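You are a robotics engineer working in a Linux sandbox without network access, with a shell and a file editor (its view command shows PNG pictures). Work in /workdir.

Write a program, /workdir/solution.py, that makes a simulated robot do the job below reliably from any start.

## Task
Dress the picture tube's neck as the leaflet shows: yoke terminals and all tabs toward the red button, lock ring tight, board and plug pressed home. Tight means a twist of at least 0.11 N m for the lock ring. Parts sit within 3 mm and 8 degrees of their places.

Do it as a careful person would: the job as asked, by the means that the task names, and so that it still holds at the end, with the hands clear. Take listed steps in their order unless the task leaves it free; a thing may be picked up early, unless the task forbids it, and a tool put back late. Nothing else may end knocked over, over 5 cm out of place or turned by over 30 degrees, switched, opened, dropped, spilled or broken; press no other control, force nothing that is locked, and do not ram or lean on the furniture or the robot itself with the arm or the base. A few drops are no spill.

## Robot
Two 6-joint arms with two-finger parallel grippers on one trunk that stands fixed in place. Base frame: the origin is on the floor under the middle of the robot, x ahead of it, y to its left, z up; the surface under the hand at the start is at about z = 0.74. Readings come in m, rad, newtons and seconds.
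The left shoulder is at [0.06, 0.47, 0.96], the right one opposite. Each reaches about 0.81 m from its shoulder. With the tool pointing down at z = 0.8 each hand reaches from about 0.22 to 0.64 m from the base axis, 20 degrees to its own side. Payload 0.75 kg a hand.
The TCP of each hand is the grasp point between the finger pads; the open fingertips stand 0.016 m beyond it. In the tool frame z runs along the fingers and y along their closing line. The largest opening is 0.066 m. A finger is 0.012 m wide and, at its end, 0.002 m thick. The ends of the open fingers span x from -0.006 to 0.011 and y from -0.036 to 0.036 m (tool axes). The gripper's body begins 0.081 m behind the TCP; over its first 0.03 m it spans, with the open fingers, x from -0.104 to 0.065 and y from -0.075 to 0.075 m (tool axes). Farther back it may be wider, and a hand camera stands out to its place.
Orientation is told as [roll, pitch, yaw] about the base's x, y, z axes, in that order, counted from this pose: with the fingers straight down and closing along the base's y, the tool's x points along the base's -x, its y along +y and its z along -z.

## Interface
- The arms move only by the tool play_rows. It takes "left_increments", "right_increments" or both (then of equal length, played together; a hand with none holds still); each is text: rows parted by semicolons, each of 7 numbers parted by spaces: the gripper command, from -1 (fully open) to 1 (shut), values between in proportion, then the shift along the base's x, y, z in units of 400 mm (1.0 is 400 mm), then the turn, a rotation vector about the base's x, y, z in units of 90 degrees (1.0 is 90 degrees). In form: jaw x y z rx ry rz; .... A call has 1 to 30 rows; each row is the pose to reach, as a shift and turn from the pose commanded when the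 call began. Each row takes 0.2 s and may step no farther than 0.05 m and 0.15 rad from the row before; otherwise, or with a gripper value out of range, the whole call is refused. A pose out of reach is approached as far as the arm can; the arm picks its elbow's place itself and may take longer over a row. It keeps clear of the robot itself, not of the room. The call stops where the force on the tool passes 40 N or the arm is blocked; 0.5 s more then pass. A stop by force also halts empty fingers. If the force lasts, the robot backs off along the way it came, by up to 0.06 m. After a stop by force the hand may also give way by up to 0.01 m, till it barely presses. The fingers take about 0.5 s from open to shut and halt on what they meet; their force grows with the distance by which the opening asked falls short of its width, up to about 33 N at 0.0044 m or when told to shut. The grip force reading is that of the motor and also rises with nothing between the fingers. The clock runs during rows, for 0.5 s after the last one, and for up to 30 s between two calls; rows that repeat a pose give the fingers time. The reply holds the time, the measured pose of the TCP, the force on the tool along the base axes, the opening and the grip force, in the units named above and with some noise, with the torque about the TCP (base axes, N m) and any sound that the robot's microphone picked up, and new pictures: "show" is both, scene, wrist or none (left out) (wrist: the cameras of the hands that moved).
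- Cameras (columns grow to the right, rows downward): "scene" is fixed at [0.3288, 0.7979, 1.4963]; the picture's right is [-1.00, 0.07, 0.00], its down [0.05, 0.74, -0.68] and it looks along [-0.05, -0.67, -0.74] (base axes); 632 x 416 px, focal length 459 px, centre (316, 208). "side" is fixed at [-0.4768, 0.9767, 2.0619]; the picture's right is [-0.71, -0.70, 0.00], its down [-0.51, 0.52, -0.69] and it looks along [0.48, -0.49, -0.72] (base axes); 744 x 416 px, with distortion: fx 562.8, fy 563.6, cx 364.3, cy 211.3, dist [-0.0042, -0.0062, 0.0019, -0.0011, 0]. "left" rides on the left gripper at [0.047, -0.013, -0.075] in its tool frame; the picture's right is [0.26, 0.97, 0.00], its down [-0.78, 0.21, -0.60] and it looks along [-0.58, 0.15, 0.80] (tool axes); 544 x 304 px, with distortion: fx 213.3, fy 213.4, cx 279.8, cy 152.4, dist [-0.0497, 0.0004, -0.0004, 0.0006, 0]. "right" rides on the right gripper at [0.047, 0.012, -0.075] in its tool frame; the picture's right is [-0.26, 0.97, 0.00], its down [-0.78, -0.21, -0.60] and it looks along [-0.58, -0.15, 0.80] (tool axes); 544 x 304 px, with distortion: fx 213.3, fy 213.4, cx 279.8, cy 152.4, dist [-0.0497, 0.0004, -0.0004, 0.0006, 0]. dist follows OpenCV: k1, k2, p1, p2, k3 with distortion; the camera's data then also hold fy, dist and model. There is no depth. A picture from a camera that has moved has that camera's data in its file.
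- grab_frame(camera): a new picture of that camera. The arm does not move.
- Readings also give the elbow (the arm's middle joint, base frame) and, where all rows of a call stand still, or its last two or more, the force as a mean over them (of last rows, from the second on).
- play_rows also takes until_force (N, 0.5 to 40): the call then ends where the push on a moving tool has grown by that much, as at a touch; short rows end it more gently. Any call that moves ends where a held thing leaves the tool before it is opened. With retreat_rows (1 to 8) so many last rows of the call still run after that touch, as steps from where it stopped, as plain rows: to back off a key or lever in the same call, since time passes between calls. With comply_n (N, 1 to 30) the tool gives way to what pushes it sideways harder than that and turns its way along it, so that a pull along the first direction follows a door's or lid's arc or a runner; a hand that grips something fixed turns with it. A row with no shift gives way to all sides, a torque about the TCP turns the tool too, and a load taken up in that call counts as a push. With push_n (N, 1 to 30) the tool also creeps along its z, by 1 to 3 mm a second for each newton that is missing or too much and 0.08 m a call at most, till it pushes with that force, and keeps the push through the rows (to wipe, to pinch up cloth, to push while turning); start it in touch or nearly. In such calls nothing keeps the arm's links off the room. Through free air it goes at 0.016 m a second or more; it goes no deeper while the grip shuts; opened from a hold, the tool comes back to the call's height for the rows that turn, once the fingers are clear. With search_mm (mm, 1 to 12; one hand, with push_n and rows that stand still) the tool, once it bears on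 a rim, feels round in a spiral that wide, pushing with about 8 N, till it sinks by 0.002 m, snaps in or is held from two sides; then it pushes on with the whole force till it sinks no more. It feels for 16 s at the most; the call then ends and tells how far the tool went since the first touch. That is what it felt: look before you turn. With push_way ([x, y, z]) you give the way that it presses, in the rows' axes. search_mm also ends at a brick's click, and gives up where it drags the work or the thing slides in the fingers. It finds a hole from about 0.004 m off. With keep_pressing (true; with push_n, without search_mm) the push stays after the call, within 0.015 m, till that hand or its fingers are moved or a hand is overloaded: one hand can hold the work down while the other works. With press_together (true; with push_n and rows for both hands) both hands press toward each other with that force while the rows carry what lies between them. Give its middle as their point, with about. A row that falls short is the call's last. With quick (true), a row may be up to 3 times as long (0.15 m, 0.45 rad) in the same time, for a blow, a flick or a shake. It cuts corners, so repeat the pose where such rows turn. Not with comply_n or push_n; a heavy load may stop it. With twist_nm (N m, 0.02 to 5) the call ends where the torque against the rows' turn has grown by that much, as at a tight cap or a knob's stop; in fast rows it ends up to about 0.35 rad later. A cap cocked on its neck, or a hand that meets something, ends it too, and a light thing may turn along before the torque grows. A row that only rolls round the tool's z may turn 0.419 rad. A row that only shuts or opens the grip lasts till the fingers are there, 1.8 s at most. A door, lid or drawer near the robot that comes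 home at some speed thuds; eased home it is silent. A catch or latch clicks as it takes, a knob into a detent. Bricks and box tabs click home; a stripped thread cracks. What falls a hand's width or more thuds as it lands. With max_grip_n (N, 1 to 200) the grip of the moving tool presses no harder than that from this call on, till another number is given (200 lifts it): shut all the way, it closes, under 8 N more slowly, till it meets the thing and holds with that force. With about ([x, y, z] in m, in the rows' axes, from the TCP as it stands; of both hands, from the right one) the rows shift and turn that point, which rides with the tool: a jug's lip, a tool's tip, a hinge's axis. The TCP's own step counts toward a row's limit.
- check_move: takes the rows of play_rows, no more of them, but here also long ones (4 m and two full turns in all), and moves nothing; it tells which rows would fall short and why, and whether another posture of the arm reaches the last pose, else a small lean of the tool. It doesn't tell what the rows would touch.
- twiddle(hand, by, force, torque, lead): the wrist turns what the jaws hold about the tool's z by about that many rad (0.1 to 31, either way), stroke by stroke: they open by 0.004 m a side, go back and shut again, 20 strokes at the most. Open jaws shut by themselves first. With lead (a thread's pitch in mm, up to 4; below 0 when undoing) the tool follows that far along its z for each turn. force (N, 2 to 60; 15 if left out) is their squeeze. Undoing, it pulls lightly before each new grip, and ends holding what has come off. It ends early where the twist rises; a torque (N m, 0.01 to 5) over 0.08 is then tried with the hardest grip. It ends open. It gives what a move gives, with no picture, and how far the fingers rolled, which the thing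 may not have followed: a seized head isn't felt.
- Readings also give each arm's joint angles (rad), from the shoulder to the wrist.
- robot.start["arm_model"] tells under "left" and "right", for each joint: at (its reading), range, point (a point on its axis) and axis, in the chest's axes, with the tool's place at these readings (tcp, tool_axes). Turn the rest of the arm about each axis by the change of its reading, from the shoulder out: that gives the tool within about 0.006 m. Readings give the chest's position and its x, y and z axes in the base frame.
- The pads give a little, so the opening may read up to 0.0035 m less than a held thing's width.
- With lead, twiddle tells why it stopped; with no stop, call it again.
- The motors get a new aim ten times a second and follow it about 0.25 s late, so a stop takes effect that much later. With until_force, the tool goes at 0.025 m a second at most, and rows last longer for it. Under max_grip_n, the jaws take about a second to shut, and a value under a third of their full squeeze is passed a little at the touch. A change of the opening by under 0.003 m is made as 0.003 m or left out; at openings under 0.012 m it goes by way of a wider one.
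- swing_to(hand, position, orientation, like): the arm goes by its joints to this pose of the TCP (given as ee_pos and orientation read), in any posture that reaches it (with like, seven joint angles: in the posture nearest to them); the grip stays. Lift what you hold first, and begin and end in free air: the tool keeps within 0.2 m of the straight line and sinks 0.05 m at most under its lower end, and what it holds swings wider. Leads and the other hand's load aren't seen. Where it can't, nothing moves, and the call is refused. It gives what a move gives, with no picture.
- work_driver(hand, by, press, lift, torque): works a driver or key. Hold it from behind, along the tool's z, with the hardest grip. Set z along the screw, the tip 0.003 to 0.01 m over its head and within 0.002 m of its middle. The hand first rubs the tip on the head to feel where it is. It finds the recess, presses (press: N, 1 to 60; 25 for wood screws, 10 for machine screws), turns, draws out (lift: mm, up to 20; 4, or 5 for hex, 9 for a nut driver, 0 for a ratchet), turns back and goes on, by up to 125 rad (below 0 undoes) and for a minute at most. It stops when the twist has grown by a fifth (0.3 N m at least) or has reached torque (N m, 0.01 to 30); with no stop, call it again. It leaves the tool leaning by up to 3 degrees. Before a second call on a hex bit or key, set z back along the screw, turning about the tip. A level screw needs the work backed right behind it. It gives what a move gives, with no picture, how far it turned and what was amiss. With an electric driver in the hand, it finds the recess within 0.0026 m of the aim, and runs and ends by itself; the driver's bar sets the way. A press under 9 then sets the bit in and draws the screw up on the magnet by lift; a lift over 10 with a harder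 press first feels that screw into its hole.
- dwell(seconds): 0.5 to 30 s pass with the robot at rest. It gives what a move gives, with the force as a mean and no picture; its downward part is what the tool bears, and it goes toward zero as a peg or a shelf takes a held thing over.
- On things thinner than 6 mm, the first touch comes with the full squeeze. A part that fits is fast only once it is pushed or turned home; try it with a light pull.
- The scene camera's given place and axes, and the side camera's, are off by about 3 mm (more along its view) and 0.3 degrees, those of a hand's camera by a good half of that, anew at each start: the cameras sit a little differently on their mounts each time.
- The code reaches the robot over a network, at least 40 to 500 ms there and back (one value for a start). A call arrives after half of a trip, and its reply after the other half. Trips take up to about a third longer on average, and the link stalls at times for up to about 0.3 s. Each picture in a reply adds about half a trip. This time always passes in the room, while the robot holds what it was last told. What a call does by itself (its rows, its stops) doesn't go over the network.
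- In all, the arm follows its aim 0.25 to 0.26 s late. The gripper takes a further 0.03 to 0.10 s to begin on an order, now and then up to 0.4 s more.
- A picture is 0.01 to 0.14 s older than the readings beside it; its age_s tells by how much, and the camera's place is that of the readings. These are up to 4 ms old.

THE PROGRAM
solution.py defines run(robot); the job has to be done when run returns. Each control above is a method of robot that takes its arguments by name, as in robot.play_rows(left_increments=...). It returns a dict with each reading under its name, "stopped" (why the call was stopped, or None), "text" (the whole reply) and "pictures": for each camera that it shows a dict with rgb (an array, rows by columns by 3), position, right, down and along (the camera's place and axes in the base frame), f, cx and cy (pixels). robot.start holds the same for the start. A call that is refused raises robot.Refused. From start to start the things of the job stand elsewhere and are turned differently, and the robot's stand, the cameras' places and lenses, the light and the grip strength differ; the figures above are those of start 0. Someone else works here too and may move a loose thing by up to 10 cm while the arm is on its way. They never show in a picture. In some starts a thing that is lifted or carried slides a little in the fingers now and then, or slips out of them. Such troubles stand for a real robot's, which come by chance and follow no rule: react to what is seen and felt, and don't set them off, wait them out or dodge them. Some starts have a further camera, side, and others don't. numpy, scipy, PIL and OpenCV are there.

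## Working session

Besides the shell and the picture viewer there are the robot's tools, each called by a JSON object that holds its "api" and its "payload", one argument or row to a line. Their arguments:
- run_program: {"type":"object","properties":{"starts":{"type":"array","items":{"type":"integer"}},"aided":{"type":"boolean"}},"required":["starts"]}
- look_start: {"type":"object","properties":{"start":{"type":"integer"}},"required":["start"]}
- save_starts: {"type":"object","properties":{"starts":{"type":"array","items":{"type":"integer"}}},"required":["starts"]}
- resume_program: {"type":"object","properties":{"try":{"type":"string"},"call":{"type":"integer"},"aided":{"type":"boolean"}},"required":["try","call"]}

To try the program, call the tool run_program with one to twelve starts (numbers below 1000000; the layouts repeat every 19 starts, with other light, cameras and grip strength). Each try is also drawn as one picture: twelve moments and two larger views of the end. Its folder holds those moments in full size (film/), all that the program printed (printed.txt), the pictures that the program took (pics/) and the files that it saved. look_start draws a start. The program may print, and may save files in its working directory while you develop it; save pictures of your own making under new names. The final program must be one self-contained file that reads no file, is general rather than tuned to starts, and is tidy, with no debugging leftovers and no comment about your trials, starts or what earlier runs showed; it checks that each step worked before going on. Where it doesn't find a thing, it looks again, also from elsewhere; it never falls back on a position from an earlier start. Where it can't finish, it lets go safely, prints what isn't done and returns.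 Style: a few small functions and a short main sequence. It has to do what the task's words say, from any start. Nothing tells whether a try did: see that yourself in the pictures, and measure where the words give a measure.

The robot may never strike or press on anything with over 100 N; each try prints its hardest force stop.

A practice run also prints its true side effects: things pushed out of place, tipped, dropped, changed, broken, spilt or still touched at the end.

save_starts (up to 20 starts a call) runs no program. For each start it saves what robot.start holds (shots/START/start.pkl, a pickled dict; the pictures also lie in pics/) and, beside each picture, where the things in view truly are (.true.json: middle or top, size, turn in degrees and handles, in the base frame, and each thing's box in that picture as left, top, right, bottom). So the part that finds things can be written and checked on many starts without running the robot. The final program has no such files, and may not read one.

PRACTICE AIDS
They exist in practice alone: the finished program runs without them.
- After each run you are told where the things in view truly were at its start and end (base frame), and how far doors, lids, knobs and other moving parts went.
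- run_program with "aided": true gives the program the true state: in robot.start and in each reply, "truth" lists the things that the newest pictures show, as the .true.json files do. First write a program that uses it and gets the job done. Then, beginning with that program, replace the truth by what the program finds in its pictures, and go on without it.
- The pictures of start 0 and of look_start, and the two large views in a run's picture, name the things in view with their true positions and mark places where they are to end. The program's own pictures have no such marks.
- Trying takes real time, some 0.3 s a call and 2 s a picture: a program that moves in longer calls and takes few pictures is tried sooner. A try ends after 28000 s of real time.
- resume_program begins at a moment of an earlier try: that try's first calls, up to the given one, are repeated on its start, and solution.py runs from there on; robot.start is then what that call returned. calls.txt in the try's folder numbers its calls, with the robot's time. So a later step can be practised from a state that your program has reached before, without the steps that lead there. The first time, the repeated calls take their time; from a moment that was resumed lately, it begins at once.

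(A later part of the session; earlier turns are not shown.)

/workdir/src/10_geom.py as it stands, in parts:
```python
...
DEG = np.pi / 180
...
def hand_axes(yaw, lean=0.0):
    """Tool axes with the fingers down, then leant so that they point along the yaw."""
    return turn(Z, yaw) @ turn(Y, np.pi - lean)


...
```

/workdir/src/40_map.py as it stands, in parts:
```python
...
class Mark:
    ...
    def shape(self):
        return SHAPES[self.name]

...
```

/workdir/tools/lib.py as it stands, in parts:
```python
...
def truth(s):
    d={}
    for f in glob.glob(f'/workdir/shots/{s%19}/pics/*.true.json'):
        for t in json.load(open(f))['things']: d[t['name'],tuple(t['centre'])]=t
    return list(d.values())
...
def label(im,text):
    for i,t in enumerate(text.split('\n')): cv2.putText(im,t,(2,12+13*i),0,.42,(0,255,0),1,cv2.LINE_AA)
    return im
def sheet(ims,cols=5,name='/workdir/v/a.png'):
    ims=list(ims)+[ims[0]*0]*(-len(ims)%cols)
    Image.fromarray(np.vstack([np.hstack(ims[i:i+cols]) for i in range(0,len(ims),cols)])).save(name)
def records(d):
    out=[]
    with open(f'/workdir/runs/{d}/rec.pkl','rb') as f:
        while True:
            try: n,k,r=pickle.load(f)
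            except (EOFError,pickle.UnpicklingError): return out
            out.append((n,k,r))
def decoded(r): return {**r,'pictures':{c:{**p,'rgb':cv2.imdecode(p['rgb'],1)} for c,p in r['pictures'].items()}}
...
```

View /workdir/v/a.png

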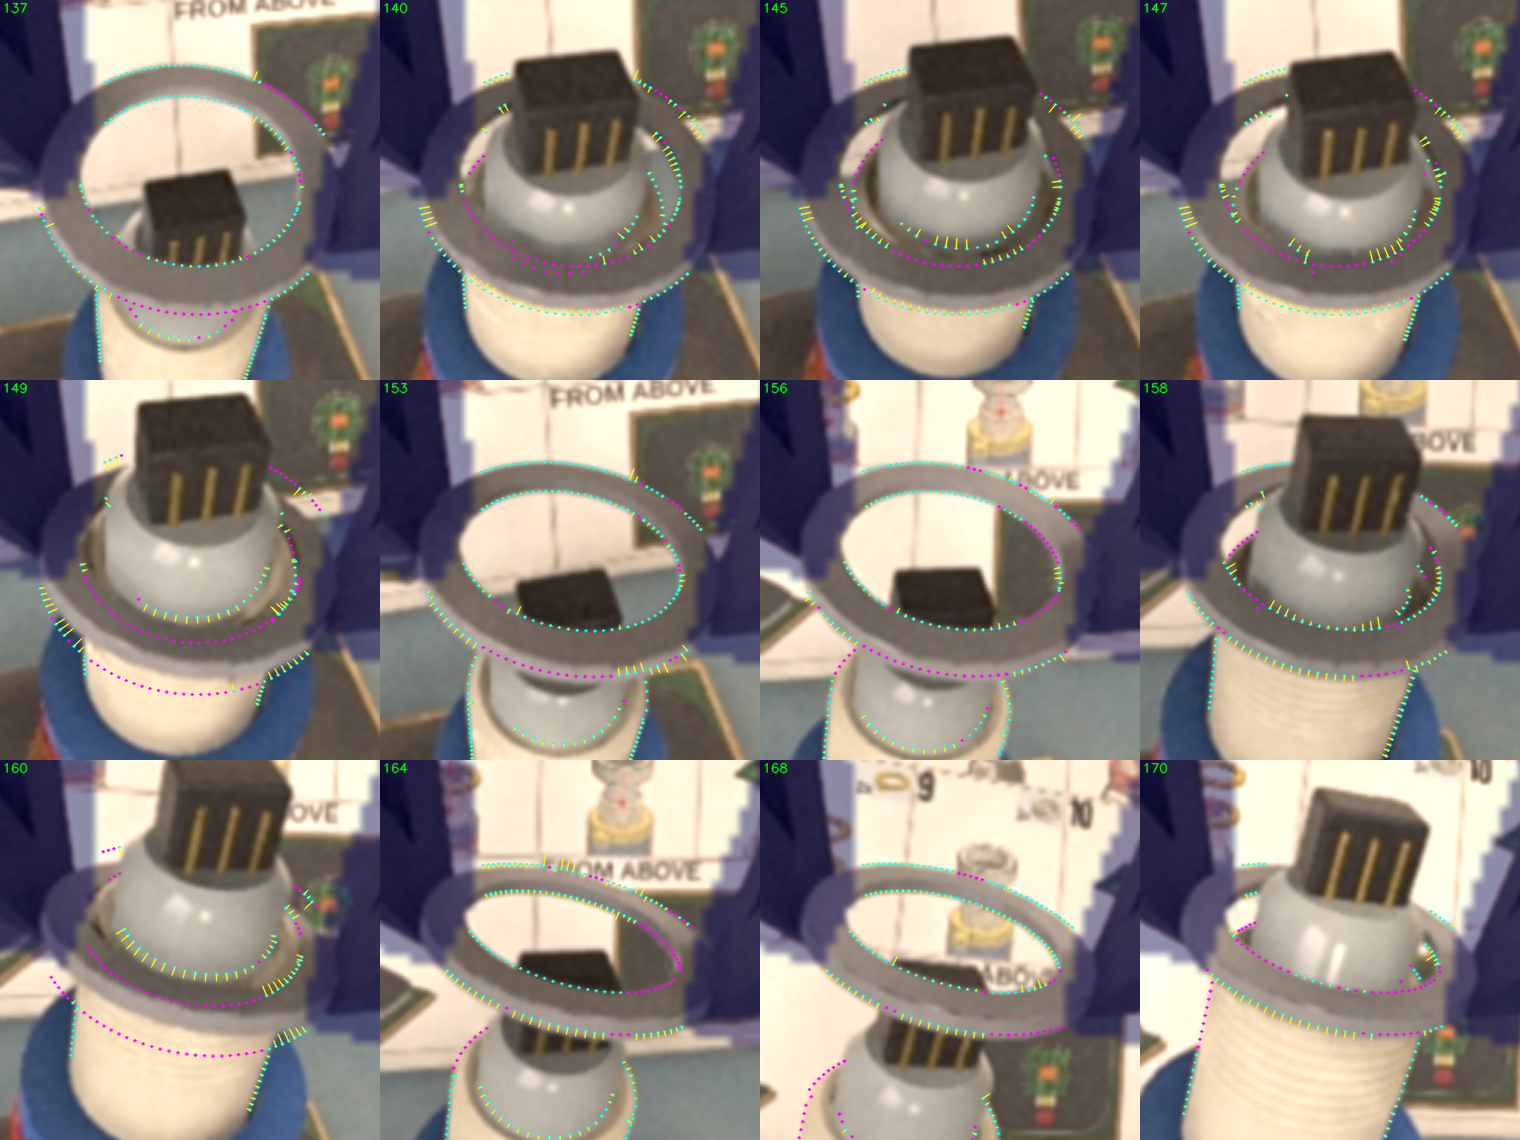

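```bash
cd /workdir/tools; cat > w1.py <<'E'
from lib import *
for d in sys.argv[1:]:
    R=records(d); last=None
    for i,(n,k,r) in enumerate(R):
        if n=='play_rows' and 'max_grip_n' in k and not isinstance(r,str):
            a='left' if 'left_increments' in k else 'right'
            if k[a+'_increments'].startswith('1.0'):
                o=r[a+'_orientation']; A=Rotation.from_euler('xyz',o).as_matrix()@hand_axes(0)
                nxt=[x[2][a+'_gripper_width'] for x in R[i+1:i+8] if not isinstance(x[2],str) and a+'_gripper_width' in x[2]]
                print(d,i,a,np.round(r[a+'_ee_pos'],3).tolist(),'pinch yaw %.0f'%(np.arctan2(A[1,1],A[0,1])/DEG),r[a+'_gripper_width'],nxt)
E
python3 w1.py 016_start0 016_start4 022_start4 025_start4 026_start4; python3 -c "
from lib import *
for t in truth(4): print(t['name'],t['size'],t.get('handles'))"; grep -n "STOP\|text" ../runs/026_start4/printed.txt | head
```

```text
016_start0 95 left [0.468, 0.372, 0.832] pinch yaw -162 0.0288 [0.0288, 0.0288, 0.0288, 0.0288]
016_start0 128 left [0.333, 0.39, 0.769] pinch yaw -79 0.0449 [0.0449, 0.0449, 0.0449, 0.0449, 0.0449]
016_start4 94 left [0.426, 0.416, 0.832] pinch yaw 30 0.0288 [0.0288, 0.0288, 0.0288, 0.0288, 0.0288]
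016_start4 123 left [0.286, 0.439, 0.77] pinch yaw -139 0.045 [0.045, 0.045, 0.045, 0.045]
022_start4 98 left [0.426, 0.415, 0.83] pinch yaw 29 0.0288 [0.0288, 0.0288, 0.0288, 0.0288, 0.0288]
022_start4 127 left [0.284, 0.44, 0.769] pinch yaw -124 0.0434 [0.0434, 0.0434, 0.0434, 0.0434]
025_start4 100 left [0.425, 0.416, 0.831] pinch yaw 29 0.0288 [0.0288, 0.0288, 0.0288, 0.0288]
025_start4 134 left [0.284, 0.44, 0.77] pinch yaw -123 0.0437 [0.0437, 0.0437, 0.0437, 0.0437, 0.0437]
025_start4 183 left [0.366, -0.114, 0.77] pinch yaw 42 0.045 [0.045, 0.045, 0.045, 0.045]
025_start4 223 left [0.371, 0.515, 0.77] pinch yaw -151 0.0434 [0.04, 0.04, 0.04, 0.04]
026_start4 13 left [0.364, 0.516, 0.768] pinch yaw -151 0.0418 [0.0397, 0.0397, 0.0397, 0.0397, 0.0397]
026_start4 47 left [0.282, -0.037, 0.764] pinch yaw -93 0.0434 [0.0434, 0.0434, 0.0434, 0.0434, 0.0434]
026_start4 77 left [0.283, 0.514, 0.77] pinch yaw -48 0.045 [0.045, 0.045, 0.045, 0.045, 0.045]
026_start4 126 left [0.283, 0.039, 0.766] pinch yaw -133 0.0406 [0.0406, 0.0406, 0.0406, 0.0406, 0.0406, 0.0406]
rubber cushion [0.054, 0.054, 0.006] None
deflection yoke [0.056, 0.061, 0.086] None
magnet ring [0.044, 0.055, 0.004] None
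magnet ring [0.044, 0.055, 0.004] None
spacer ring [0.041, 0.041, 0.003] None
magnet ring [0.044, 0.055, 0.004] None
magnet ring [0.044, 0.055, 0.004] None
spacer ring [0.041, 0.041, 0.003] None
magnet ring [0.044, 0.055, 0.004] None
magnet ring [0.044, 0.055, 0.004] None
lock ring [0.041, 0.041, 0.012] None
neck board [0.046, 0.046, 0.025] None
spark gap plug [0.02, 0.012, 0.024] None
picture tube [0.184, 0.152, 0.186] None
tube job board [0.72, 0.53, 0.024] None
tube leaflet [0.42, 0.193, 0.265] None
```

```bash
cd /workdir/tools; cat > w2.py <<'E'
from lib import *
R=records('026_start4'); ims=[]
def g(i): return decoded(R[i][2])['pictures']['left']['rgb']
idx=[i for i in range(126,148) if R[i][0]=='grab_frame']; print(idx)
for i in idx[:6]:
    c=g(i)[120:250,250:390]; c=cv2.resize(c,None,fx=4.4,fy=4.4,interpolation=cv2.INTER_CUBIC)
    for y in range(0,c.shape[0],44): c[y,::6]=(0,255,0)
    for x in range(0,c.shape[1],44): c[::6,x]=(0,255,0)
    ims.append(label(c,str(i)))
sheet(ims,3)
E
python3 w2.py
```

```text
[128, 134, 137, 140, 145, 147]
```

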